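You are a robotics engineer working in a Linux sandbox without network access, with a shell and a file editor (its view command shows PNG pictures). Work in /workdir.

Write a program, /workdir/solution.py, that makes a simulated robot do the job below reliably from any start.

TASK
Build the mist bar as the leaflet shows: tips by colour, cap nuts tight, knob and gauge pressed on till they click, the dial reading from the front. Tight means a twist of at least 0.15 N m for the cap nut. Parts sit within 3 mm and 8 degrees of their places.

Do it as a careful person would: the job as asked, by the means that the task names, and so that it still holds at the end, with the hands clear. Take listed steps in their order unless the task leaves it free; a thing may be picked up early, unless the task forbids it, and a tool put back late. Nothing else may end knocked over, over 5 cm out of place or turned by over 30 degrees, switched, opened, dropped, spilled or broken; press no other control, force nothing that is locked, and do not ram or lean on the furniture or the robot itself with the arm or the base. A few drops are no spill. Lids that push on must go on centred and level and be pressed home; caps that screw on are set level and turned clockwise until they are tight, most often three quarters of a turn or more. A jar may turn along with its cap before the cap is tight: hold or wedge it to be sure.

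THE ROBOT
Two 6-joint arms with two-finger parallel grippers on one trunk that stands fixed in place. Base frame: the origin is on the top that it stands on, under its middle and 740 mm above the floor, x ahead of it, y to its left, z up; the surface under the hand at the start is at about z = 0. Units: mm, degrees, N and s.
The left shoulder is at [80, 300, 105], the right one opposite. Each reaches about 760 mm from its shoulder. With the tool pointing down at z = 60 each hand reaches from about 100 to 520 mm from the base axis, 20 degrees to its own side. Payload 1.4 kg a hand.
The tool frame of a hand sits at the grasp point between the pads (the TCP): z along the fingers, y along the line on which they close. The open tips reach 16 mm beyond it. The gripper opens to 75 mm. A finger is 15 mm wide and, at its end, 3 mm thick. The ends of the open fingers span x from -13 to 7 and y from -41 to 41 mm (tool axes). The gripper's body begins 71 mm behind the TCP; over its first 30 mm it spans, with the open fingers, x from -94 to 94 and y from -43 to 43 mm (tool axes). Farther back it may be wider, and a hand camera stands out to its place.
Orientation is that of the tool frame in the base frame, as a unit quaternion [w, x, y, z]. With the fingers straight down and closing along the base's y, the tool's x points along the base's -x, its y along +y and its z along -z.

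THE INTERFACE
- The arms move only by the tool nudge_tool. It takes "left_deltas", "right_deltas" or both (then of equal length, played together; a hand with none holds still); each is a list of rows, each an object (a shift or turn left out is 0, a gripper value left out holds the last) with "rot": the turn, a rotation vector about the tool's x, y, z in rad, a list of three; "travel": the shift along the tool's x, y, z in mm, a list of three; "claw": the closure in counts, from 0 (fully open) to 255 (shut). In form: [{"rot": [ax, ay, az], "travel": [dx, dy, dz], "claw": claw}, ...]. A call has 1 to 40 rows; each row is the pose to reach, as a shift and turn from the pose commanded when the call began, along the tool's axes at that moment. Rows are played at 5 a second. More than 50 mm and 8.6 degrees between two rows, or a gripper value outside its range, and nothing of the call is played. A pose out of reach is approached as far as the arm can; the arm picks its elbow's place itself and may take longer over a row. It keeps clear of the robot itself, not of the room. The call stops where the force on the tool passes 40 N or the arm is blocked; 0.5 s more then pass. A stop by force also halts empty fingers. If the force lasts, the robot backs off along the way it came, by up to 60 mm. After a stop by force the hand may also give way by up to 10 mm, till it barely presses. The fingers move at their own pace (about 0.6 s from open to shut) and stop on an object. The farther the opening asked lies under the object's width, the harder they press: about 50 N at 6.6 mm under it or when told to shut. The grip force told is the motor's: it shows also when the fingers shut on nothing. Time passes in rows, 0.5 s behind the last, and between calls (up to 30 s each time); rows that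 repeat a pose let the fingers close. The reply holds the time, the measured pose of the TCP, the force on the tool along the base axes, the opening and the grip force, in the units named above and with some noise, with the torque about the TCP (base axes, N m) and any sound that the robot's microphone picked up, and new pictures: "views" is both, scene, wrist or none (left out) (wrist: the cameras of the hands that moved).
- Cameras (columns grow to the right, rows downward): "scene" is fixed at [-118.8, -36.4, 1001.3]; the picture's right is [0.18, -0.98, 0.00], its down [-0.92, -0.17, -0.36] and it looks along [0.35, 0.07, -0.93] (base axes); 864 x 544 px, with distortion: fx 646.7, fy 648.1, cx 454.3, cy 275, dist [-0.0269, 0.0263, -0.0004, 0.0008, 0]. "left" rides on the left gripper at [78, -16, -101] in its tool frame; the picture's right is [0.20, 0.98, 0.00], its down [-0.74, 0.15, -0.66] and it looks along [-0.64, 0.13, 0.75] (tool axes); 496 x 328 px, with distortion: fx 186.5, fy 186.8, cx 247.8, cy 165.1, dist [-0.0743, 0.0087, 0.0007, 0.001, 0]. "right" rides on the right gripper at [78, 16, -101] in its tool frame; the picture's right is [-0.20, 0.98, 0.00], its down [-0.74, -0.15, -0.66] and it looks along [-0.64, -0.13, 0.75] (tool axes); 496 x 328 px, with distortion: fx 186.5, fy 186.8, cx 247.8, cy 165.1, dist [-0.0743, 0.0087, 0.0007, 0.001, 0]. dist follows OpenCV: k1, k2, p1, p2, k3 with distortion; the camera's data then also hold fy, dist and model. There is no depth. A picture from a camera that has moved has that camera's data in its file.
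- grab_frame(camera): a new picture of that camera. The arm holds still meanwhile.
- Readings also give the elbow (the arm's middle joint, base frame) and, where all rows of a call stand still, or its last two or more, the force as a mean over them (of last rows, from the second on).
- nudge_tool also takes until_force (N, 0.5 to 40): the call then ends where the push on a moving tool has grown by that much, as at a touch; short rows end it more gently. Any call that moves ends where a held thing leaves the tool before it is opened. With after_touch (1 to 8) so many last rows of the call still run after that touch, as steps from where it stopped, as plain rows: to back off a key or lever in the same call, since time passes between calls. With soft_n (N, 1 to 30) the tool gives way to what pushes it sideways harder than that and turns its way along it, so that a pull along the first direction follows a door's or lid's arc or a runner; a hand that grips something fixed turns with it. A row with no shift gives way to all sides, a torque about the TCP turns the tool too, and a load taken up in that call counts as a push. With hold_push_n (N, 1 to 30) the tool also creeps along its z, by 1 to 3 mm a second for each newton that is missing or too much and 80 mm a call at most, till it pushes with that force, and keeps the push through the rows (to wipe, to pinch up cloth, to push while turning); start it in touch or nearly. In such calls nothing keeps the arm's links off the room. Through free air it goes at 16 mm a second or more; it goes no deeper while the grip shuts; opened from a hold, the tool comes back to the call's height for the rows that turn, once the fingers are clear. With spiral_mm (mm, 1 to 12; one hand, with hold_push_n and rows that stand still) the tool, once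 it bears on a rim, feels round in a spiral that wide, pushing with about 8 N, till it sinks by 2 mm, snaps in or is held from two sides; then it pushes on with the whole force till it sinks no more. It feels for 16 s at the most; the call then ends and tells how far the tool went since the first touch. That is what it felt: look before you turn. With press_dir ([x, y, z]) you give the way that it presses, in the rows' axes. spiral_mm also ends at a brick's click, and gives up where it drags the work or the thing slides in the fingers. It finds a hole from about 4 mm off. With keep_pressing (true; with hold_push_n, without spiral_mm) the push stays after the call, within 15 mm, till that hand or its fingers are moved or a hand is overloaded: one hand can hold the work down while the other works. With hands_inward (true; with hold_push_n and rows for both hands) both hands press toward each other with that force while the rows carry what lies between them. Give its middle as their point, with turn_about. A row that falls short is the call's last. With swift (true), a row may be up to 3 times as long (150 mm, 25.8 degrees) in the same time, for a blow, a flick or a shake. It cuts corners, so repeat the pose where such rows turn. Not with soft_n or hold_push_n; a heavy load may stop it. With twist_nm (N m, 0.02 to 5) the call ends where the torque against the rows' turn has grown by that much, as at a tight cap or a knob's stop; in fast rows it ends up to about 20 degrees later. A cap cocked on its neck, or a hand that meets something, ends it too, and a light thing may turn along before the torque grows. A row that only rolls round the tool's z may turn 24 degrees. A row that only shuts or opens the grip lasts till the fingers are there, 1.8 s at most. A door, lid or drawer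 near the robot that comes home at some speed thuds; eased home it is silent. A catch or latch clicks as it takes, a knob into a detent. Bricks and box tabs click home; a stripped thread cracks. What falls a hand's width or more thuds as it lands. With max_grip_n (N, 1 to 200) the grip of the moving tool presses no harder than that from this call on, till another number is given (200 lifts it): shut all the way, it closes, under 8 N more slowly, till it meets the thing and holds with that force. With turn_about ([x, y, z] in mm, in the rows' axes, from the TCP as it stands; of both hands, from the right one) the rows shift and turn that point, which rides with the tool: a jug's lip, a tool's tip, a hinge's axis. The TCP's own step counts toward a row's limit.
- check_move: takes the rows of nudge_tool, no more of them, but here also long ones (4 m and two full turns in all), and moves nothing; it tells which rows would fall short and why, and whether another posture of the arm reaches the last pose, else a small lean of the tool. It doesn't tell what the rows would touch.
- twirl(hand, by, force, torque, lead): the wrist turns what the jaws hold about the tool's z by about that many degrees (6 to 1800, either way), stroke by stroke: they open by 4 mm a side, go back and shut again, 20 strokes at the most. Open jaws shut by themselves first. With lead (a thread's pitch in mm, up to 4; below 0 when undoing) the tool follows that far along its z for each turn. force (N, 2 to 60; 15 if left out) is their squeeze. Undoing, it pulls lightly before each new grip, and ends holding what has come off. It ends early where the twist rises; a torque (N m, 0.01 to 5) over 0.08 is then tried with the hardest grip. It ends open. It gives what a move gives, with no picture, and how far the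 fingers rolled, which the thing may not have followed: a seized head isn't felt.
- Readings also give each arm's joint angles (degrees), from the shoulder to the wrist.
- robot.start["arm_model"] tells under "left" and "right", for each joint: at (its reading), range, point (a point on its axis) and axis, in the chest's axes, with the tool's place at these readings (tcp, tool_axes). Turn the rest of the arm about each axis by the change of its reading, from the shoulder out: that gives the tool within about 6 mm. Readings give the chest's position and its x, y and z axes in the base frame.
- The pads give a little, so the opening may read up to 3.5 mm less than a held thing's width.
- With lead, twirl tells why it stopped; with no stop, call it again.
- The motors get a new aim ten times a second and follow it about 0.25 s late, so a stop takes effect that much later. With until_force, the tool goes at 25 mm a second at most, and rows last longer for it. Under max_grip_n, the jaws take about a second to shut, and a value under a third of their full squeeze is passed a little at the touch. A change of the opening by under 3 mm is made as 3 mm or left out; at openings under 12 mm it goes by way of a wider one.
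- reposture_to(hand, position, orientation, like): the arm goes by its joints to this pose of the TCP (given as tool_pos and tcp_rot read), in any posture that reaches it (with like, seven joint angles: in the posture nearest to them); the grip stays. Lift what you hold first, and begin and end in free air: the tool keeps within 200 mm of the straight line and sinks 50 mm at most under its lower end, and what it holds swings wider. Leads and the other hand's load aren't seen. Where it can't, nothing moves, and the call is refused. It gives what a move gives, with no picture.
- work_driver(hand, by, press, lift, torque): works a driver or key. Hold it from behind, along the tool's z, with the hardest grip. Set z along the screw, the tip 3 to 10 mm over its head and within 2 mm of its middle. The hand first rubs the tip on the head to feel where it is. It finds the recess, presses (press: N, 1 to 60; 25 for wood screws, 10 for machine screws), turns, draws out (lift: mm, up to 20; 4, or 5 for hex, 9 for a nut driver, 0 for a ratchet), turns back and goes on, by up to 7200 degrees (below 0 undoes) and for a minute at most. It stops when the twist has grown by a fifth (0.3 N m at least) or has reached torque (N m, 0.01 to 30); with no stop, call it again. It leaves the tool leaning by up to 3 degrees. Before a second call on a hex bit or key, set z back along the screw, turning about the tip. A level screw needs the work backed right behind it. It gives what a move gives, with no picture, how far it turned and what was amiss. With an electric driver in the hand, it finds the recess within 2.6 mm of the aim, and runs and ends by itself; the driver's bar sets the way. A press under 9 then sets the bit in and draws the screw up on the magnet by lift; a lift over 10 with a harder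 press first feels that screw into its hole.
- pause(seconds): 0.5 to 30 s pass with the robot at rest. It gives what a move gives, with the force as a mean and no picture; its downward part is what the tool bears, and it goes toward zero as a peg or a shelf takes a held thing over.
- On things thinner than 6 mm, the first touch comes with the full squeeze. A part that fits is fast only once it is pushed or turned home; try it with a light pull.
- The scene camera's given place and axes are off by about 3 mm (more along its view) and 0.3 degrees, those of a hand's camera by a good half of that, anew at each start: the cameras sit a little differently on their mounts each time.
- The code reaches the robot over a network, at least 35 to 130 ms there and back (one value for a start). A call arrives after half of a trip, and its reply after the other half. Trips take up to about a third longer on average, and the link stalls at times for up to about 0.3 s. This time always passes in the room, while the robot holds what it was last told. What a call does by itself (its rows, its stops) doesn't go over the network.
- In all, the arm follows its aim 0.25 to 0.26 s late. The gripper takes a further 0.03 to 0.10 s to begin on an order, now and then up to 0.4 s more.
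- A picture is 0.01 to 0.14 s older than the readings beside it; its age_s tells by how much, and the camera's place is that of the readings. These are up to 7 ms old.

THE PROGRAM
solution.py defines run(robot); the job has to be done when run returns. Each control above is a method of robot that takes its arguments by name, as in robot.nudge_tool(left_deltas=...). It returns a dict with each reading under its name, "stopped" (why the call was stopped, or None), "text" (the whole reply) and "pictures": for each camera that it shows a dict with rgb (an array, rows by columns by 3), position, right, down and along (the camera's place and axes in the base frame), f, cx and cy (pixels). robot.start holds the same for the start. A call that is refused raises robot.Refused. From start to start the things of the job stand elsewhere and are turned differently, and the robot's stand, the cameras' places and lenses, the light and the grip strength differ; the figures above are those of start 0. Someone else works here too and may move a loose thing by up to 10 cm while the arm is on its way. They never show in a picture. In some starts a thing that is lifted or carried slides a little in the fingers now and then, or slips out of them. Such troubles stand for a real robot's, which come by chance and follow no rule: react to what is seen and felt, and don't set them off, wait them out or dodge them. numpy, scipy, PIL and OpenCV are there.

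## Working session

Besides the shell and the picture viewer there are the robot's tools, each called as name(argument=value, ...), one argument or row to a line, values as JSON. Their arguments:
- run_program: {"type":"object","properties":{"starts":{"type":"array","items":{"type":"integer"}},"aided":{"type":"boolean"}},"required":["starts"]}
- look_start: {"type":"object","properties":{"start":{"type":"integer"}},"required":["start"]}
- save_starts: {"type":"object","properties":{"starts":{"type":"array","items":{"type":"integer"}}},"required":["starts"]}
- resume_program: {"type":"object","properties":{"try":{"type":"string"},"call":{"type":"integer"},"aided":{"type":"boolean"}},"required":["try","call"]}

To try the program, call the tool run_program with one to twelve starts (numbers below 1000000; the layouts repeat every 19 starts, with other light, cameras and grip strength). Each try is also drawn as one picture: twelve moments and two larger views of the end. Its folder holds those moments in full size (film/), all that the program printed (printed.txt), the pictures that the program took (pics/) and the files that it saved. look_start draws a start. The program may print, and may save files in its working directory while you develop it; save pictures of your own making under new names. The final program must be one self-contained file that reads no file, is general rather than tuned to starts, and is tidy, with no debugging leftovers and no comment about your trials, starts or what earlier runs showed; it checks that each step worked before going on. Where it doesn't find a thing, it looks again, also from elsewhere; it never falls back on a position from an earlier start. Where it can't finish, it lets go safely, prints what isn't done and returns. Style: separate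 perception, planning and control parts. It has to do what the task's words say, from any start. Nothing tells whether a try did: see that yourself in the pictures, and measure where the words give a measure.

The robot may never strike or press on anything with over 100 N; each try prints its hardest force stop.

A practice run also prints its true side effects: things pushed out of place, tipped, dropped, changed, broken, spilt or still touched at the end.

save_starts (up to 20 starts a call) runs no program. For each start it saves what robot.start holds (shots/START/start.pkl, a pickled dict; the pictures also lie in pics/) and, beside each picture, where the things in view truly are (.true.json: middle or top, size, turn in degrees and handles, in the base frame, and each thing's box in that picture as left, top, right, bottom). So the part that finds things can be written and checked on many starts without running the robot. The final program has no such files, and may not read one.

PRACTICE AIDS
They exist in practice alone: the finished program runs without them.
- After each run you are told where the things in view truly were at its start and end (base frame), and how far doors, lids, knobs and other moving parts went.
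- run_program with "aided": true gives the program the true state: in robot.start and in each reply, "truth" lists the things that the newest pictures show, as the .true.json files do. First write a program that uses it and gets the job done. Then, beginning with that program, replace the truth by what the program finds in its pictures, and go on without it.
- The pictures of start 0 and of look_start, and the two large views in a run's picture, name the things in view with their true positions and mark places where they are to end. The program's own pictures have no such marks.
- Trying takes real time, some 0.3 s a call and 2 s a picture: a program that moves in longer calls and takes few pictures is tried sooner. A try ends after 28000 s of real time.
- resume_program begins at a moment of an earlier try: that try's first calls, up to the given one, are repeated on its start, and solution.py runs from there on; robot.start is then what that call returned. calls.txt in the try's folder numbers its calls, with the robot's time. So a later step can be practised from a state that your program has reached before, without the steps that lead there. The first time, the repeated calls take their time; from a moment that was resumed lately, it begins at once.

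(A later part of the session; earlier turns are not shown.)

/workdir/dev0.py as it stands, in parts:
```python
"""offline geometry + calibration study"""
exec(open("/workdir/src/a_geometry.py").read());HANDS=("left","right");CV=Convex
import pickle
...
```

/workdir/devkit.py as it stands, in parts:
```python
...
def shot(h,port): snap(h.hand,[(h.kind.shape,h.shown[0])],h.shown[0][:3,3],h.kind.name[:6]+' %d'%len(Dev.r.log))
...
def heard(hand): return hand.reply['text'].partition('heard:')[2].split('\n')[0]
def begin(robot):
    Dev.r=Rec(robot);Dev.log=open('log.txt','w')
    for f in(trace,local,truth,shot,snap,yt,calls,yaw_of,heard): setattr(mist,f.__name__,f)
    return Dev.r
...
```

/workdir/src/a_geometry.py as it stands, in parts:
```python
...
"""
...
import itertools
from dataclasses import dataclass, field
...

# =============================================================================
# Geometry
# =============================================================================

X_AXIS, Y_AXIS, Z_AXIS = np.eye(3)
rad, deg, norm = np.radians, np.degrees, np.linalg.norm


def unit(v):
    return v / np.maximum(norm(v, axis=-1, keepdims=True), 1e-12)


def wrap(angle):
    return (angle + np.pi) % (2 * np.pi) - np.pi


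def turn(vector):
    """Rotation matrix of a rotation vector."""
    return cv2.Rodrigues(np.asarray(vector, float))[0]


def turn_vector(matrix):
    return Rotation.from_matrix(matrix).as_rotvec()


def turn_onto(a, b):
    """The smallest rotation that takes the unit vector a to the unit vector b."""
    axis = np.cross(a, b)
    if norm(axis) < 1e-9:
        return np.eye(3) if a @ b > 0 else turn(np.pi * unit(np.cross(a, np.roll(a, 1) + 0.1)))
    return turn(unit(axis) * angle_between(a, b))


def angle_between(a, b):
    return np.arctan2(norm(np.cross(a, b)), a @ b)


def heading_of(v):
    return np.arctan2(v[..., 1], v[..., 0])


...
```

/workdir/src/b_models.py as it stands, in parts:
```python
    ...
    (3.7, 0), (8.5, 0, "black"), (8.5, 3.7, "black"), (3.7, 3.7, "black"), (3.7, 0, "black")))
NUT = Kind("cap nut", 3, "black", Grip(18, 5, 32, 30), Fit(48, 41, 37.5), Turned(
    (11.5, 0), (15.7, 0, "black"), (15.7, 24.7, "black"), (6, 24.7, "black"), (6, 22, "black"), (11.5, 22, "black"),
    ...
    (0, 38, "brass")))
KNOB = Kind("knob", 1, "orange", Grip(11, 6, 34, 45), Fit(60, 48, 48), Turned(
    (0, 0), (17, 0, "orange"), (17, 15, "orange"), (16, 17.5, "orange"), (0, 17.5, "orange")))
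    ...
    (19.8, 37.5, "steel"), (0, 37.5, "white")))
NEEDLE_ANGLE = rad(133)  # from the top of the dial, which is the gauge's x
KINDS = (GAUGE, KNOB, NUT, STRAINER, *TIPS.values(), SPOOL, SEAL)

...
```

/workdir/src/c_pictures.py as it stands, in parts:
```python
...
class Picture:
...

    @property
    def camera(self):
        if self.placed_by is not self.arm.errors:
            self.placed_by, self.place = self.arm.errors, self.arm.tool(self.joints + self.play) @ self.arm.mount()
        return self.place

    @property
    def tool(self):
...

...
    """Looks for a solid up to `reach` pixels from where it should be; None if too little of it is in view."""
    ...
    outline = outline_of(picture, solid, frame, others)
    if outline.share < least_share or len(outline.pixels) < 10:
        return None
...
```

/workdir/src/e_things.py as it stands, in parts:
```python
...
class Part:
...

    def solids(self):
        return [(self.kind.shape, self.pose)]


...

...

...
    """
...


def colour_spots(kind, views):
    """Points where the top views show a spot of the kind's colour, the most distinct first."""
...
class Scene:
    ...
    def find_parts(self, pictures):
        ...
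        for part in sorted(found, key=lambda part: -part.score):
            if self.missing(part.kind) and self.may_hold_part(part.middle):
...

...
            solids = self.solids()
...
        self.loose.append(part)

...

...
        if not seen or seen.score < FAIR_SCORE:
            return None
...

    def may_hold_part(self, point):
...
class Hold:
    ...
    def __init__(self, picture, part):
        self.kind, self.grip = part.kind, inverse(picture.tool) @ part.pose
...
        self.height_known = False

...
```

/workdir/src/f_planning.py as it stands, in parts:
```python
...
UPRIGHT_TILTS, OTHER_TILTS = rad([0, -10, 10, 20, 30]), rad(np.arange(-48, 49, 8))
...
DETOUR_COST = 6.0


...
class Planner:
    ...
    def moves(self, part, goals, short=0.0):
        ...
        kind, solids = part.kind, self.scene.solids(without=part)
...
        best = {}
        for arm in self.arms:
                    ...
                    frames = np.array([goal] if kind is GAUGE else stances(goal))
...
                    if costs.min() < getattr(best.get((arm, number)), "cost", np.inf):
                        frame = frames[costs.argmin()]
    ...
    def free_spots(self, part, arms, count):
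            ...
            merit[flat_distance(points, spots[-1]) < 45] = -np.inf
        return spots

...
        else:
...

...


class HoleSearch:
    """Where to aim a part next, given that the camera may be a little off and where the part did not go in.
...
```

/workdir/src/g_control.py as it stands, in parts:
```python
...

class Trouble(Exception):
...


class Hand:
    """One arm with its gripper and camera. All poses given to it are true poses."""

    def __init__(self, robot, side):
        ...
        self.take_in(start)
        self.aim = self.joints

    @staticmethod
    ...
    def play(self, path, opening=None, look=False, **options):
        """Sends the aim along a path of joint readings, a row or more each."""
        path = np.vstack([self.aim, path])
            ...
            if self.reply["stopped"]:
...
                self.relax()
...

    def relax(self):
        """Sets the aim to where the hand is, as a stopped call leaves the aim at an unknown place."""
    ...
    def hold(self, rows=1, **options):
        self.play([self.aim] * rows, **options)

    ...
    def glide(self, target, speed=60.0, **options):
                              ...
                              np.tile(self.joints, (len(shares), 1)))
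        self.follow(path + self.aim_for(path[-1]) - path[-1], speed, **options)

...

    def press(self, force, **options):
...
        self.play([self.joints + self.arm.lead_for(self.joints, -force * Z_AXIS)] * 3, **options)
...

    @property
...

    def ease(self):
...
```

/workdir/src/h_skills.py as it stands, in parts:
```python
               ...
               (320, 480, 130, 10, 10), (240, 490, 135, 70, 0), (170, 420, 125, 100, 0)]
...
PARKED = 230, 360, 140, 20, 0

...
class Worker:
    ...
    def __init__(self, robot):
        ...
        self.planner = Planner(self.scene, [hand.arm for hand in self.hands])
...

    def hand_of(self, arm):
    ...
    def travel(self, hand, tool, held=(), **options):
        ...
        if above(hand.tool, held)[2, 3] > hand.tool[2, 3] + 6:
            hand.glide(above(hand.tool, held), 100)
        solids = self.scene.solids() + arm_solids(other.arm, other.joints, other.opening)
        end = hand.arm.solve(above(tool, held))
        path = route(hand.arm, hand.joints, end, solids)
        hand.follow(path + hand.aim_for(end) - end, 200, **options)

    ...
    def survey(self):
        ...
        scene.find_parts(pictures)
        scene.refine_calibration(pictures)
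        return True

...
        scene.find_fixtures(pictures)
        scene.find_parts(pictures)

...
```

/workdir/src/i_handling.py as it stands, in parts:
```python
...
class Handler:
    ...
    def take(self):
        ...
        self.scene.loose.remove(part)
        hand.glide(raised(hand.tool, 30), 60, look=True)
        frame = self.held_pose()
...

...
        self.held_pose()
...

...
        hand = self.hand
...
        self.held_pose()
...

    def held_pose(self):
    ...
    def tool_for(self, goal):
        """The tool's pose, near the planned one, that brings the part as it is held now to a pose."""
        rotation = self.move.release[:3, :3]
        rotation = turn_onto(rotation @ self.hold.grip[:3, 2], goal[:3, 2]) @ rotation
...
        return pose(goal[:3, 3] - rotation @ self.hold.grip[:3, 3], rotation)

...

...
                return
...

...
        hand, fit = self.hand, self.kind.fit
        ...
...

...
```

View /workdir/tmp/m.png

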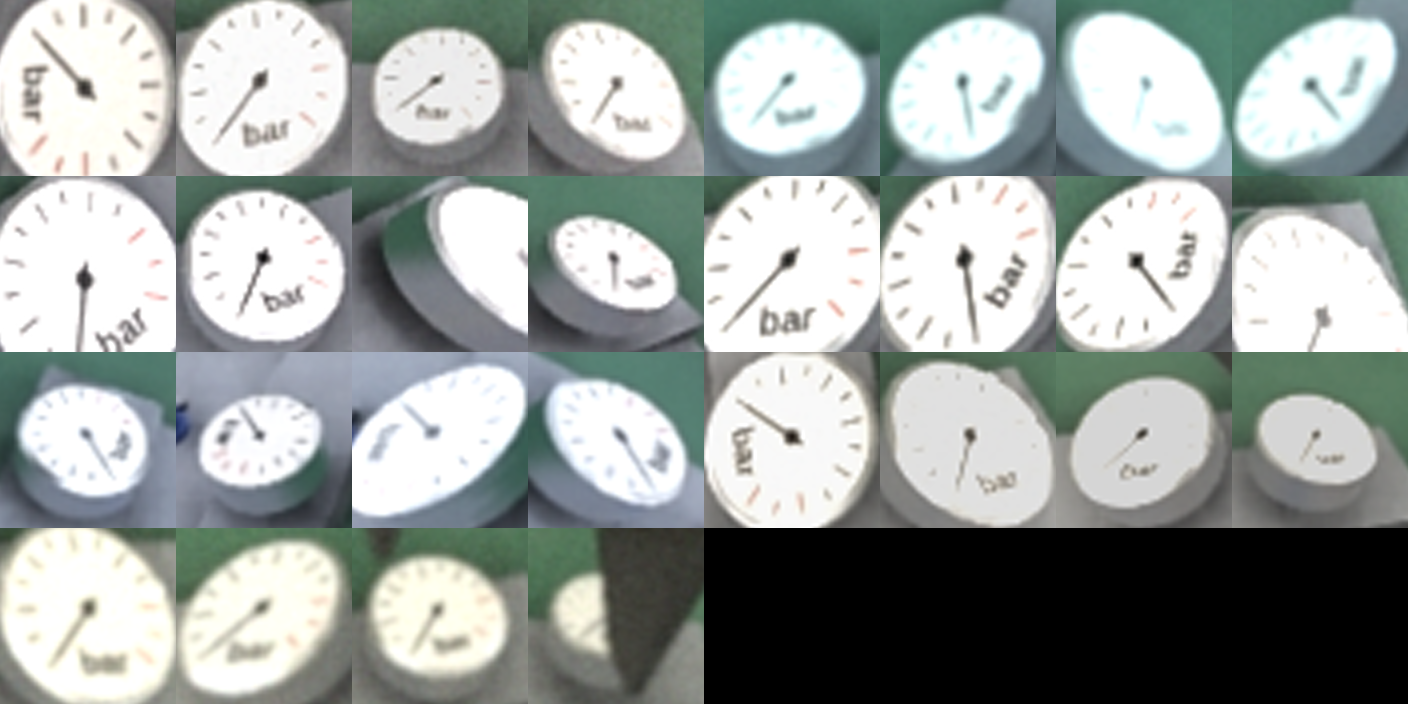

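```bash
cd /workdir; git init -q 2>/dev/null; printf 'runs\nshots\ntmp\npics\nstart0\n__pycache__\n' > .gitignore; git add -A >/dev/null 2>&1; git -c user.name=me -c user.email=me@x commit -qm "before job layer" 2>/dev/null
python3 - <<'E'
def edit(p,*pairs):
    s=open(p).read()
    for a,b in pairs:
        assert s.count(a)==1,(p,a,s.count(a))
        s=s.replace(a,b)
    open(p,'w').write(s)
edit('src/b_models.py',
('Fit(60, 51, 51)','Fit(60, 48, 48)'),
('Fit(48, 40, 37.5)','Fit(48, 41, 37.5)'),
('KINDS = (GAUGE,','NEEDLE_ANGLE = rad(133)  # from the top of the dial, which is the gauge\'s x\nKINDS = (GAUGE,'))
edit('src/c_pictures.py',
('def sight(picture, solid, frame, others, reach):','def sight(picture, solid, frame, others, reach, least_share=0.3):'),
('if outline.share < 0.3 or','if outline.share < least_share or'))
edit('src/e_things.py',
('''    def solids(self):
        return [(self.kind.shape, self.pose)]
''','''    @property
    def upright(self):
        return self.axis[2] > 0.95

    def solids(self):
        return [(self.kind.shape, self.pose)]
'''),
('''def colour_spots(kind, views):''','''def needle_turn(views):
    """By how much to turn the gauge about its axis for its x to point to the top of the dial.

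    Each view is a picture with the gauge's pose in it. The needle is the longest thin dark line from the middle.
    """
    angles, radii = rad(np.arange(0, 360, 2)), np.arange(3, 13)
    face = np.dstack([np.outer(np.cos(angles), radii), np.outer(np.sin(angles), radii)])
    face = np.pad(face, ((0, 0), (0, 0), (0, 1)), constant_values=GAUGE.shape.top)
    evidence = 0
    for picture, frame in views:
        grey = cv2.remap(smoothed(picture)[0][..., 1], picture.pixels(apply(frame, face)).astype("f4"), None, cv2.INTER_LINEAR)
        line = np.minimum(np.roll(grey, 12, 0), np.roll(grey, -12, 0)) - grey
        evidence = evidence + np.sort(line, 1)[:, :6].mean(1).clip(0)
    return wrap(angles[ndimage.gaussian_filter1d(evidence, 1.5, mode="wrap").argmax()] - NEEDLE_ANGLE)


def colour_spots(kind, views):'''),
('''            if self.missing(part.kind) and self.may_hold_part(part.middle):
                self.loose.append(part)
''','''            if self.missing(part.kind) and self.may_hold_part(part.middle):
                self.add_loose(part, pictures)

    def add_loose(self, part, pictures):
        if part.kind is GAUGE and part.upright:
            solids = self.solids()
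            views = [(view, located(part, [view], solids, 3).pose) for view in nearest_views(pictures, part.middle, solids, 4)]
            part.pose = part.pose @ flat_pose(0, 0, needle_turn(views) if views else 0)
        self.loose.append(part)

    def seat_of(self, kind, port):
        """The pose of a part that is home on a port."""
        return raised(self.port(port), kind.fit.seat - PORT_TOP)

    def seen_on(self, port, kind, picture):
        """The part of this kind that the picture shows on a port, at its height there; None if there is none."""
        seat = self.seat_of(kind, port)
        shift, others = self.bar_shift(picture, [(kind.shape, seat)]), self.solids() + picture.gripper()
        found = [(seen, lift) for lift in (0, 4, 9, 15)
                 if (seen := sight(picture, kind.shape, raised(shifted(seat, shift), lift), others, 3, 0.1))]
        trace('   seen_on', [(lift, round(seen.edge_score, 2), round(seen.colour_score, 2), round(best_shift([seen], (0.3, 0.3, 10))[2], 1)) for seen, lift in found])  #DEV
        seen, lift = max(found, default=(None, 0), key=lambda each: each[0].score)
        if not seen or seen.score < FAIR_SCORE:
            return None
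        return Part(kind, raised(seat, lift + best_shift([seen], (0.3, 0.3, 10))[2]), seen.score)
'''),
('''        self.kind, self.grip = part.kind, inverse(picture.tool) @ part.pose
''','''        self.kind, self.grip = part.kind, inverse(picture.tool) @ part.pose
        axis = self.grip[:3, 2]
        aligning = turn_vector(turn_onto(axis, unit(axis * (1, 0, 1))))
        self.grip = pose(apply(self.grip, part.kind.grip.height * Z_AXIS), turn(aligning) @ self.grip[:3, :3]) @ pose(
            -part.kind.grip.height * Z_AXIS)
'''))
edit('src/f_planning.py',
('''        upright = part.axis[2] > 0.95
        tilts = OTHER_TILTS if not upright else UPRIGHT_TILTS
''','''        tilts = UPRIGHT_TILTS if part.upright else OTHER_TILTS
'''),
('''                    costs = cost + (lean / 10) ** 2 * upright + pose_costs(
                        arm, raised(frames @ grip, short), (kind.grip.width + 8,), solids)
''','''                    costs = pose_costs(arm, raised(frames @ grip, short), (kind.grip.width + 8,), solids)
                    if kind is NUT and short:
                        costs = np.max([np.roll(costs, steps) for steps in range(len(STROKE))], 0)
                    costs = costs + cost + (lean / 10) ** 2 * part.upright
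'''),
('''DETOUR_COST = 6.0
''','''STROKE = -SPINS[:7]           # the turns through which the hand takes a cap nut between two grips
DETOUR_COST = 6.0
'''),
('''class HoleSearch:''','''    def detours(self, part, goal, short):
        """Moves that set a part down elsewhere, or in a better pose, each with the cost of the whole way to the goal."""
        kind = part.kind
        spots = [spot for arms in (self.arms, *zip(self.arms)) for spot in self.free_spots(part, arms, len(arms) + 1)]
        if part.axis[2] > -0.8:
            rests = [flat_pose(*spot[:2], 0) for spot in spots]
        else:
            lean, height = min(kind.shape.rests(), key=lambda rest: abs(rest[0] - np.pi / 2))
            rests = [pose(spot + height * Z_AXIS, turn(yaw * Z_AXIS) @ turn(lean * Y_AXIS)) @ pose(-kind.shape.middle)
                     for spot in spots for yaw in SPINS[::3]]
        for move in self.moves(part, rests)[:8]:
            placed = Part(kind, move.goal)
            onward = min((move.cost for move in self.moves(placed, [goal], short)), default=np.inf) if placed.upright else np.inf
            yield DETOUR_COST + move.cost + (onward if part.upright else min(onward, 50)), move

    def next_move(self, kind, goal):
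        """The first move of the easiest way to bring a part of this kind to the goal; None if there is no way."""
        parts, short = [part for part in self.scene.loose if part.kind is kind], kind.fit.release - kind.fit.seat
        plans = [(move.cost, move) for part in parts if part.upright for move in self.moves(part, [goal], short)]
        if min((cost for cost, _ in plans), default=np.inf) > 2 * DETOUR_COST:
            plans += [plan for part in parts for plan in self.detours(part, goal, short)]
        cost, move = min(plans, default=(np.inf, None), key=lambda plan: plan[0])
        return move if np.isfinite(cost) else None


class HoleSearch:'''),
('''        return spots


    def detours''','''        return spots

    def detours'''))
edit('src/g_control.py',
('''class Hand:
''','''class Trouble(Exception):
    """A step did not go as planned."""


class Hand:
'''),
('''a row or more each. Tells whether all rows were played."""''','''a row or more each."""'''),
('''                self.relax()
                return False
        return True
''','''                why = self.reply["stopped"]
                self.relax()
                raise Trouble(f"the {self.side} hand was stopped: {why}")
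'''),
('''        why, self.aim = self.reply["stopped"], self.joints
''','''        self.aim = self.joints
'''),
('''        self.reply["stopped"] = why
''',''),
('''    def settle(self, target, across=0.5, along=1.0, tries=5, **options):
        """Glides till the TCP is within `across` of the target sideways and `along` in height."""
        for _ in range(tries):
            miss = target[:3, 3] - self.tool[:3, 3]
            if norm(miss[:2]) < across and abs(miss[2]) < along:
                return True
            if not self.glide(target, **options):
                break
        return False

''',''),
('''    def press(self, force, **options):
        """Pushes straight down with this force (N)."""
        return self.play([self.joints + self.arm.lead_for(self.joints, -force * Z_AXIS)] * 3, **options)
''','''    def press(self, force, **options):
        """Pushes straight down with this force (N). Tells whether a click was heard."""
        self.play([self.joints + self.arm.lead_for(self.joints, -force * Z_AXIS)] * 3, **options)
        return any(sound in self.reply["text"].partition("heard:")[2] for sound in ("snap", "click"))

    @property
    def twist(self):
        """The torque (N m) with which the hand turns clockwise, seen from above."""
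        return self.reply[self.side + "_ft_torque"][2]
'''))
s=open('src/g_control.py').read().replace('return self.play(','self.play(').replace('return self.follow(','self.follow(');open('src/g_control.py','w').write(s)
edit('src/h_skills.py',
('''            if not hand.glide(above(hand.tool, held), 100):
                return False
''','''            hand.glide(above(hand.tool, held), 100)
'''),
('        return hand.follow(path','        hand.follow(path'),
('''        scene.refine_calibration(pictures)
        return True
''','''        scene.refine_calibration(pictures)
        return True

    def look_again(self):
        """Forgets where the loose parts were and finds them anew, each time from other places."""
        scene, pictures = self.scene, []
        change = next(self.view_changes)
        for hand in sorted(self.hands, key=lambda hand: hand is not self.busy):
            tools = [view_pose(hand, *(view + change)) for view in np.array(INNER_VIEWS + OUTER_VIEWS)]
            pictures += self.views(hand, [tool for tool in tools if scene.on_table(tool[:3, 3], 50)])
        scene.loose = []
        scene.find_fixtures(pictures)
        scene.find_parts(pictures)

    def park(self):
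        if self.busy:
            self.travel(self.busy, view_pose(self.busy, *PARKED))
'''),
('''        self.busy = None
''','''        self.busy, self.view_changes = None, itertools.cycle(VIEW_CHANGES)
'''),
('PARKED = ','VIEW_CHANGES = [(0, 0, 0, 0, 0), (-45, 35, -10, 30, 0), (30, -35, 0, -30, 10), (-70, -20, -10, -40, -10)]\nPARKED = '))
edit('src/i_handling.py',
('''class Trouble(Exception):
    """A step did not go as planned; the part has to be found anew."""


''',''),
('''        rotation = self.move.release[:3, :3]
        rotation = turn_onto(rotation @ self.hold.grip[:3, 2], goal[:3, 2]) @ rotation
''','''        rotation = self.move.release[:3, :3]
        rotation = turn_onto(rotation @ self.hold.grip[:3, 2], goal[:3, 2]) @ rotation
        if self.kind is GAUGE and self.move.part.upright:
            rotation = goal[:3, :3] @ self.hold.grip[:3, :3].T
'''),
('''        hand.glide(raised(hand.tool, 30), 60, look=True)
        self.held_pose()
''','''        hand.glide(raised(hand.tool, 30), 60, look=True)
        frame = self.held_pose()
        if self.kind is GAUGE and part.upright:
            self.hold.grip = self.hold.grip @ flat_pose(0, 0, needle_turn([(hand.look(), frame)]))

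    def carry(self, goal):
        """Brings the part to a little above a pose."""
        self.worker.travel(self.hand, self.tool_for(goal), [self.hold.corners()], look=True)
        self.held_pose()
        self.hand.glide(raised(self.tool_for(goal), 10), 80, look=True)

    def put_down(self, goal):
        """Sets the part on the table."""
        hand = self.hand
        self.carry(goal)
        self.held_pose()
        hand.glide(raised(self.tool_for(goal), 3), 40)
        hand.inch(hand.tool[:3, 3], (self.tool_for(goal)[2, 3] - 5 - hand.tool[2, 3]) * Z_AXIS, SHOULDER, 4)
        point = apply(hand.tool @ self.hold.grip, self.kind.shape.middle)
        self.let_go()
        part = self.scene.examine(self.kind, point, [hand.look()])
        trace('  put down', round(part.score, 2), part.axis, truth(self.kind, part.middle))  #DEV
        if part.score < FAIR_SCORE:
            raise Trouble(f"the {self.kind.name} did not stay where it was put")
        self.scene.add_loose(part, [hand.look()])
'''),
('''        hand, rim = self.hand, raised(self.scene.port(port), self.kind.fit.entry - PORT_TOP)
        self.worker.travel(hand, self.tool_for(rim), [self.hold.corners()], look=True)
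        self.held_pose()
        hand.glide(raised(self.tool_for(rim), 10), 80, look=True)
''','''        hand = self.hand
        self.carry(raised(self.scene.port(port), self.kind.fit.entry - PORT_TOP))
'''),
('''    def let_go(self):''','''    def snap_home(self, port):
        """Presses the engaged part till it clicks."""
        self.hand.glide(raised(self.hand.tool, self.miss(port)[1][2] + self.kind.fit.seat - self.kind.fit.entry), 15)
        for force in (5, 10, 15, 19, 23, 27, 30):
            if self.hand.press(force):
                trace('  snapped', force)  #DEV
                return
        raise Trouble(f"the {self.kind.name} does not click")

    def screw_on(self, port):
        """Lowers the cap nut over the tip and turns it, stroke by stroke, till it is tight."""
        hand, fit = self.hand, self.kind.fit
        self.carry(raised(self.scene.port(port), 70 - PORT_TOP))
        for height in (28, 12, 3):
            hand.glide(shifted(hand.tool, self.miss(port)[1] + height * Z_AXIS), 40, look=True)
        foot, miss = self.miss(port)
        axis = pose(foot + miss + (fit.release - fit.entry) * Z_AXIS)
        start = inverse(axis) @ shifted(hand.tool, axis[:3, 3] - foot)
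        stroke = hand.arm.solve(np.array([axis @ flat_pose(0, 0, angle) @ start for angle in STROKE]))
        pushing = stroke + [hand.arm.lead_for(joints, -2 * Z_AXIS) for joints in stroke]
        hand.follow(pushing[:1], 15)
        for number in range(30):
            hand.follow(pushing, look=True)
            trace('  stroke', number, hand.tool[:3, 3], yt(hand.tool), hand.reply[hand.side + '_force'], hand.reply[hand.side + '_ft_torque'], truth(self.kind, axis[:3, 3] + 12 * Z_AXIS, hand), yaw_of(self.kind, axis[:3, 3]), heard(hand))  #DEV
            if hand.twist > 0.25:
                return
            hand.ease()
            hand.open(self.kind.grip.width + 9)
            hand.follow(stroke[::-1])
            hand.close(15)
        raise Trouble("the cap nut does not get tight")

    def install(self, port):
        """Puts the part in or on a port in the way that its kind takes."""
        if self.kind is NUT:
            self.screw_on(port)
        else:
            self.engage(port)
            (self.snap_home if self.kind in (KNOB, GAUGE) else self.sink)(port)
        self.let_go()

    def give_up(self):
        """Frees the hand after a trouble: what it still holds goes back onto the table."""
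        hand = self.hand
        hand.ease()
        if self.hold and hand.opening > self.kind.grip.width / 3:
            for spot in self.worker.planner.free_spots(self.move.part, [hand.arm], 1):
                self.move.release = hand.arm.tool(hand.arm.solve(pose(spot + 20 * Z_AXIS, hand.tool[:3, :3])))
                return self.put_down(flat_pose(*spot[:2], 0))
        self.let_go()

    def let_go(self):'''))
open('src/j_job.py','w').write('''

# =============================================================================
# The job
# =============================================================================

MOVES_PER_STEP = 10


def leaflet_steps(patch_colours):
    """The steps in the leaflet's order, each a kind of part and its port."""
    tips = [TIPS[colour] for colour in patch_colours]
    nozzles = [step for kinds in ([STRAINER] * 3, [SEAL] * 3, tips, [NUT] * 3) for step in zip(kinds, NOZZLE_PORTS)]
    return nozzles + [(SPOOL, VALVE_PORT), (KNOB, VALVE_PORT), (GAUGE, GAUGE_PORT)]


def is_home(worker, hand, kind, port):
    """Looks whether a part sits home on its port. One that sits too high there is noted as loose."""
    scene = worker.scene
    part = scene.seen_on(port, kind, hand.look())
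    trace('  home?', part and round(part.pose[2, 3] - kind.fit.seat, 1), truth(kind, apply(scene.seat_of(kind, port), kind.shape.middle), hand), yaw_of(kind, scene.port(port)[:3, 3]))  #DEV
    snap(hand, [(kind.shape, scene.seat_of(kind, port))], scene.port(port)[:3, 3] + (0, 0, 10), 'home')  #DEV
    return True  #DEV


def do_step(worker, kind, port):
    """Brings one part to its port, finding it anew after any trouble. Tells whether that worked."""
    scene = worker.scene
    seat = scene.seat_of(kind, port)
    for _ in range(MOVES_PER_STEP):
        move = worker.planner.next_move(kind, seat)
        if move is None:
            trace('no move', kind.name, [(p.middle, p.axis) for p in scene.loose if p.kind is kind])  #DEV
            worker.look_again()
            continue
        handler = Handler(worker, move)
        trace(kind.name, port, handler.hand.side, yt(move.grasp), yt(move.release), 'cost %.1f' % move.cost, move.part.middle, '->', move.goal[:3, 3], 'call', calls())  #DEV
        try:
            handler.take()
            if flat_distance(move.goal[:3, 3], seat[:3, 3]) > 1:
                handler.put_down(move.goal)
                continue
            handler.install(port)
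            if is_home(worker, handler.hand, kind, port):
                scene.stacks[port].append(Part(kind, seat))
                return True
        except Trouble as trouble:
            print(trouble)
            trace('TROUBLE', trouble, calls())  #DEV
            with contextlib.suppress(Trouble):
                handler.give_up()
        worker.look_again()
    return False


def run(robot):
    worker = Worker(robot)
    if not worker.survey():
        print("Not done: the bar was not found.")
        return
    blocked = set()
    for kind, port in leaflet_steps(worker.scene.patch_colours):
        if port in blocked or not do_step(worker, kind, port):
            blocked.add(port)
            print(f"Not done: the {kind.name} on port {port + 1} from the left.")
    worker.park()
''')
edit('src/a_geometry.py',('import itertools','import contextlib\nimport itertools'))
edit('devkit.py',('for f in(trace,local,truth,shot,snap):','for f in(trace,local,truth,shot,snap,yt,calls,yaw_of,heard):'),
('def begin(robot):','''def calls(): return len(Dev.r.log)
def yaw_of(kind,near):
    t=truth_of(Dev.r,kind,near);return t and 'yaw %d'%t['yaw']
def heard(hand): return hand.reply['text'].partition('heard:')[2].split('\\n')[0]
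def begin(robot):'''))
E
./build.sh
cat > dev_solution.py <<'E'
import sys
sys.path.insert(0,'/workdir')
import devkit,mist
def run(robot):
    r=devkit.begin(robot)
    try: mist.run(r)
    finally: devkit.end()
E
cp dev_solution.py solution.py
cat > w4.py <<'E'
from devkit import *
import time
for k in(0,4,6,7,12,16):
    hands,sc=cached_scene(k);pl=Planner(sc,[h.arm for h in hands.values()]);t=time.time();out=[]
    for kd,n in leaflet_steps(TIP_COLOURS):
        seat=sc.seat_of(kd,n)
        for _ in range(4):
            m=pl.next_move(kd,seat)
            if m is None: out.append(kd.name+' NONE');break
            sc.loose.remove(m.part);fin=flat_distance(m.goal[:3,3],seat[:3,3])<1
            out.append('%s%s %s %s>%s %.0f'%(kd.name[:5],'' if fin else '*',m.arm.side[0],yt(m.grasp),yt(m.release),m.cost))
            if fin: sc.stacks[n].append(Part(kd,seat));break
            sc.loose.append(Part(kd,m.goal))
    print(k,'%.0fs'%(time.time()-t),'; '.join(out))
E
OMP_NUM_THREADS=1 python3 w4.py
```

```text
0 7s strai l -90/10>-30/10 2; strai l 0/20>-45/20 8; strainer NONE; seal l -60/0>15/0 1; seal r 90/10>45/10 2; seal r 45/10>45/10 2; red t r -15/20>60/20 9; yello r 45/10>45/10 4; blue  r -15/10>45/10 4; cap n l -60/0>0/0 1; cap n l -45/10>0/10 1; cap n r 60/10>90/10 1; spool l -75/10>-15/10 2; knob l 15/0>-15/0 0; gauge r 15/0>15/0 0
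4 8s strai l -75/10>-45/10 2; strai l 0/-10>-165/-10 3; strainer NONE; seal r 30/10>45/10 2; seal r 30/10>45/10 2; seal r 30/20>30/20 4; red t r -15/10>45/10 6; yello r 60/0>120/0 3; blue  r -30/0>75/0 3; cap n r 60/10>90/10 1; cap n r 60/10>90/10 1; cap n r 45/0>75/0 0; spool NONE; knob l 0/0>-90/0 1; gauge r 15/0>15/0 0
6 11s strai l -60/0>-30/0 1; strai l -30/0>-105/0 2; strai l 0/10>-45/10 2; seal l -90/0>-30/0 1; seal l -90/0>-105/0 2; seal l 45/-10>-150/-10 3; red t* r -15/0>75/0 3; red t l -75/0>-75/0 2; yello l -75/10>-45/10 3; blue  r 0/10>45/10 6; cap n l -45/0>15/0 0; cap n l -60/10>0/10 1; cap n r 45/10>90/10 1; spool NONE; knob l 15/0>-30/0 0; gauge r -15/0>-15/0 1
7 7s strai l -15/10>-45/10 2; strai r 150/0>-30/0 2; strai r 105/20>30/20 5; seal l -45/10>-45/10 2; seal r 120/0>-45/0 2; seal r 105/20>30/20 5; red t r 15/10>45/10 5; yello r 45/10>30/10 3; blue  r -15/0>-15/0 2; cap n r 45/10>90/10 1; cap n r 45/10>75/10 1; cap n r 15/0>75/0 0; spool r -15/20>45/20 5; knob l -15/10>-30/10 1; gauge r 0/0>0/0 0
12 11s strai l -45/0>-45/0 1; strai l -60/0>15/0 1; strai r 90/10>45/10 2; seal l -30/0>-45/0 1; seal l -15/0>15/0 1; seal l 15/10>-60/10 2; red t* r -45/0>75/0 3; red t l -75/0>-45/0 2; yello r 0/10>45/10 6; blue  r -30/0>120/0 6; cap n l -60/0>0/0 0; cap n l -60/10>0/10 1; cap n r 45/0>60/0 1; spool l -75/0>-30/0 1; knob l 60/0>-30/0 1; gauge r 45/0>45/0 0
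16 10s strai l -105/0>-45/0 2; strai l 0/0>-120/0 2; strai l -180/-10>-165/-10 9; seal l -60/0>-45/0 1; seal l -120/0>-120/0 2; seal l 15/-10>-165/-10 3; red t* r -30/0>60/0 4; red t l -60/0>-75/0 2; yello r 60/0>-30/0 3; blue  r 90/0>30/0 4; cap n l -75/0>0/0 0; cap n r 75/10>90/10 1; cap n r 30/0>90/0 0; spool r 15/20>60/20 5; knob l -15/0>-45/0 0; gauge r -15/0>-15/0 0
```

```bash
cd /workdir; cat > w5.py <<'E'
from devkit import *
for k in(0,4,6):
    hands,sc=cached_scene(k);pl=Planner(sc,[h.arm for h in hands.values()])
    for p in sc.loose:
        if p.upright: continue
        print(k,p.kind.name,p.middle,p.axis)
        for arm in pl.arms:
            print(arm.side,[(yt(g[1]),round(g[3],1),round(deg(angle_between(g[0][:3,2],-Z_AXIS)))) for g in pl.grasps(p,arm,OTHER_TILTS)])
        spots=[spot for arms in (pl.arms, *zip(pl.arms)) for spot in pl.free_spots(p, arms, len(arms) + 1)];print(np.array(spots)[:,:2].tolist())
        print([(m.arm.side,yt(m.grasp),yt(m.release),round(m.cost,1)) for m in pl.moves(p,[flat_pose(*s[:2],0) for s in spots])])
for k in(4,):
    hands,sc=cached_scene(k);pl=Planner(sc,[h.arm for h in hands.values()])
    print(sc.bar.pose[:3,3],[(p.middle,p.axis) for p in sc.loose if p.kind is STRAINER])
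E
OMP_NUM_THREADS=1 python3 w5.py
```

```text
0 strainer [155.32 234.44   7.8 ] [0.21 0.97 0.14]
left []
right []
[[160.0, -48.0], [112.0, -64.0], [112.0, -16.0], [288.0, 272.0], [288.0, 336.0], [160.0, -48.0], [112.0, -64.0]]
[]
4 spool [ 174.43 -226.74    6.9 ] [-1.   -0.05  0.  ]
left []
right [('3/-24', np.float64(4.2), 114), ('3/-16', np.float64(4.2), 106), ('3/-8', np.float64(6.7), 98)]
[[112.0, -80.0], [144.0, 80.0], [96.0, 96.0], [96.0, -80.0], [384.0, 208.0], [112.0, -80.0], [240.0, -448.0]]
[]
6 spool [231.71 -84.8    6.9 ] [0.28 0.96 0.  ]
left [('-106/-8', np.float64(6.5), 98), ('-106/0', np.float64(4.3), 90), ('-106/8', np.float64(4.3), 82), ('-106/16', np.float64(4.3), 74), ('-106/24', np.float64(4.4), 66), ('-106/32', np.float64(4.4), 58)]
right [('74/-24', np.float64(6.2), 66), ('74/-16', np.float64(4.2), 74), ('74/-8', np.float64(4.2), 82), ('74/0', np.float64(4.2), 90), ('74/8', np.float64(4.3), 98), ('74/16', np.float64(4.3), 106), ('74/24', np.float64(4.3), 114), ('74/32', np.float64(4.3), 122)]
[[128.0, 32.0], [112.0, -64.0], [128.0, 80.0], [128.0, 32.0], [144.0, 80.0], [128.0, 32.0], [352.0, -192.0]]
[]
[368.92 -60.63   0.  ] [(array([164.23, -16.3 ,  17.4 ]), array([0., 0., 1.])), (array([170.13, 224.9 ,  17.4 ]), array([0., 0., 1.])), (array([98.69, 18.23, 17.4 ]), array([0., 0., 1.]))]
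```

```bash
cd /workdir; cat > w5.py <<'E'
from devkit import *
for k in(0,4,6):
    hands,sc=cached_scene(k);pl=Planner(sc,[h.arm for h in hands.values()])
    if k==0: print(deg(pl.arms[0].limits))
    for p in sc.loose:
        if p.upright: continue
        print(k,p.kind.name,p.middle,p.axis,[(b.pose[:2,3],round(deg(heading_of(b.pose[:3,0])))) for b in sc.boards])
        for arm in pl.arms:
            for st in stances(p.pose):
                T=np.array([grasp_at(p.kind,st,t,0) for t in rad(np.arange(-48,49,8))])
                rc=reach_costs(arm,T)
                if np.isinf(rc).all(): continue
                print(' ',arm.side,yt(T[6]),'reach',rc.round(0),'\n      room',room_around(arm,T,(p.kind.grip.width+8,),sc.solids(p)).round(0),'bare',room_around(arm,T,(p.kind.grip.width+8,),[]).round(0))
arm=pl.arms[0]
for kd in(STRAINER,SPOOL):
  T=np.array([grasp_at(kd,flat_pose(330,300,0),t,0) for t in rad(np.arange(-64,65,8))]);print(T[:,2,3].round(0),room_around(arm,T,(25,),[]).round(0))
for yaw in(0,45,90):
  for x in(200,300,400):
    T=np.array([grasp_at(STRAINER,flat_pose(x,300,rad(yaw)),t,0) for t in rad(np.arange(-64,65,8))]);print(yaw,x,reach_costs(arm,T).round(0))
E
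OMP_NUM_THREADS=1 python3 w5.py; python3 -c "
import cv2,glob
from mont import mont
fs=sorted(glob.glob('runs/019_start2/film/*'));print(fs)"
```

```text
[[-148.  -88.    2.  -88.    2. -118.]
 [ 173.  118.  175.   88.  178.  118.]]
0 strainer [155.32 234.44   7.8 ] [0.21 0.97 0.14] [(array([148., 120.]), -104), (array([ 290., -228.]), -104)]
  left -102/0 reach [ 0.  0.  0.  0.  0.  0.  0.  0.  1.  1.  1. inf inf] 
      room [-19. -13.  -7.  -6.  -5. -11. -17. -22. -23. -23. -22. -22. -22.] bare [-19.  -3.   4.   4.   4.   4.   4.   4.   4.   4.   4.   4.  -6.]
  left 78/0 reach [ 0.  0.  0.  0.  0.  1.  1.  1.  4. inf inf inf inf] 
      room [-22. -23. -22. -23. -21. -21. -23. -22. -23. -23. -23. -21. -14.] bare [-19.  -3.   4.   4.   4.   4.   4.   4.   4.   4.   4.   4.  -6.]
  right 78/0 reach [inf inf inf inf inf inf inf inf inf  0.  0.  0.  0.] 
      room [-22. -23. -22. -23. -21. -21. -23. -22. -23. -23. -23. -21. -14.] bare [-19.  -3.   4.   4.   4.   4.   4.   4.   4.   4.   4.   4.  -6.]
4 spool [ 174.43 -226.74    6.9 ] [-1.   -0.05  0.  ] [(array([258., 140.]), -90), (array([ 282., -274.]), -60)]
  right 3/0 reach [0. 0. 0. 0. 0. 0. 0. 0. 0. 0. 0. 0. 1.] 
      room [-21. -12.  -2.   2.   2.   1.  -3.  -7.  -9. -29. -47. -61. -56.] bare [-21.  -4.   2.   2.   2.   2.   2.   2.   2.   2.   2.   2.  -6.]
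6 spool [231.71 -84.8    6.9 ] [0.28 0.96 0.  ] [(array([218., 252.]), -68), (array([ 226., -194.]), -102)]
  left -106/0 reach [inf inf inf inf inf  0.  0.  0.  0.  0.  0.  0.  0.] 
      room [-21. -12. -10.  -5.   2.   2.   2.   2.   2.   2.   2.  -4.  -8.] bare [-21.  -4.   2.   2.   2.   2.   2.   2.   2.   2.   2.   2.  -8.]
  right 74/0 reach [inf inf inf  0.  0.  0.  0.  0.  0.  0.  0.  0.  0.] 
      room [-21. -10.  -3.   2.   2.   2.   2.   2.   2.   2.   2.  -5. -10.] bare [-21.  -4.   2.   2.   2.   2.   2.   2.   2.   2.   2.   2.  -6.]
[39. 35. 33. 34. 35. 35. 35. 35. 34. 35. 36. 36. 36. 35. 34. 33. 32.] [-41. -16.  -3.  13.  19.  20.  20.  20.  20.  19.  19.  19.  19.  20.  10. -12. -34.]
[35. 32. 30. 31. 31. 32. 32. 32. 31. 32. 32. 32. 32. 32. 31. 30. 28.] [-44. -20.  -7.  10.  16.  16.  16.  16.  16.  16.  16.  16.  16.  16.   7. -15. -37.]
0 200 [inf inf  1.  0.  0.  0.  0.  0.  0.  0.  0.  0.  0.  0. inf inf inf]
0 300 [inf inf inf inf  2.  0.  0.  0.  0.  0.  0.  0.  0.  0.  0.  1. inf]
0 400 [inf inf inf inf inf inf  0.  0.  0.  0.  0.  0.  0.  0.  0.  0.  0.]
45 200 [inf  2.  0.  0.  0.  0.  0.  0.  0.  0.  0.  0.  1.  1.  2. inf inf]
45 300 [inf inf inf  2.  0.  0.  0.  0.  0.  0.  0.  0.  0.  0.  1.  1.  1.]
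45 400 [inf inf inf inf inf  1.  0.  0.  0.  0.  0.  0.  0.  0.  0.  0.  0.]
90 200 [ 0.  0.  0.  0.  0.  0.  0.  0.  1.  1.  1.  1. inf inf inf inf inf]
90 300 [ 1.  0.  0.  0.  0.  0.  1.  1.  1.  1.  1.  1.  1. inf inf inf inf]
90 400 [inf  0.  0.  0.  1.  1.  1.  1.  1.  1.  1.  1.  1.  2. inf inf inf]
['runs/019_start2/film/00_0s.png', 'runs/019_start2/film/01_27s.png', 'runs/019_start2/film/02_52s.png', 'runs/019_start2/film/03_76s.png', 'runs/019_start2/film/04_119s.png', 'runs/019_start2/film/05_150s.png', 'runs/019_start2/film/06_176s.png', 'runs/019_start2/film/07_219s.png', 'runs/019_start2/film/08_272s.png', 'runs/019_start2/film/09_338s.png', 'runs/019_start2/film/10_418s.png', 'runs/019_start2/film/11_492s.png']
```

```bash
cd /workdir; cat > w6.py <<'E'
from devkit import *
log,hands,pics,sc=calibrated('runs/019_start2/log.pkl')
# pictures in which the other hand or an arm's foot is near and in view
def state(c,side):
    h=Hand(Fake(log[0][2]),side);h.take_in(log[c][2]);return hands[side].arm.tool(h.joints),h.opening
best=[];feet=[]
for c,p in pics.items():
    if c==0: continue
    o='left' if p.side=='right' else 'right';T,op=state(c,o);m=apply(T,(-30,0,-80))
    if p.lens.shows(p.pixels(m),20) and (m-p.eye)@p.camera[:3,2]>0: best.append((norm(m-p.eye),c,T,op))
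    for a in hands.values():
        m=a.arm.base+(0,0,40)
        if p.lens.shows(p.pixels(m),20) and (m-p.eye)@p.camera[:3,2]>0: feet.append((norm(m-p.eye),c,a.arm.base))
print([(round(b[0]),b[1]) for b in sorted(best,key=lambda b:b[0])[:8]],[(round(b[0]),b[1]) for b in sorted(feet,key=lambda b:b[0])[:8]])
ims=[draw(pics[c],[(ARM_FOOT,pose(b))],2) for _,c,b in sorted(feet,key=lambda b:b[0])[:2]]
im=cv2.imread('runs/019_start2/film/04_119s.png');print(im.shape)
ims.append(cv2.resize(im,(992,656)));ims.append(cv2.resize(cv2.imread('runs/019_start2/film/08_272s.png'),(992,656)))
mont(ims,2,'tmp/m.png',s=.8)
E
OMP_NUM_THREADS=1 python3 w6.py
```

```text
[(352, 119), (359, 100), (359, 96), (359, 97), (359, 94), (359, 98), (359, 87), (360, 95)] [(174, 81), (179, 82), (179, 83), (187, 78), (190, 84), (214, 77), (234, 20), (235, 18)]
(400, 640, 3)
```

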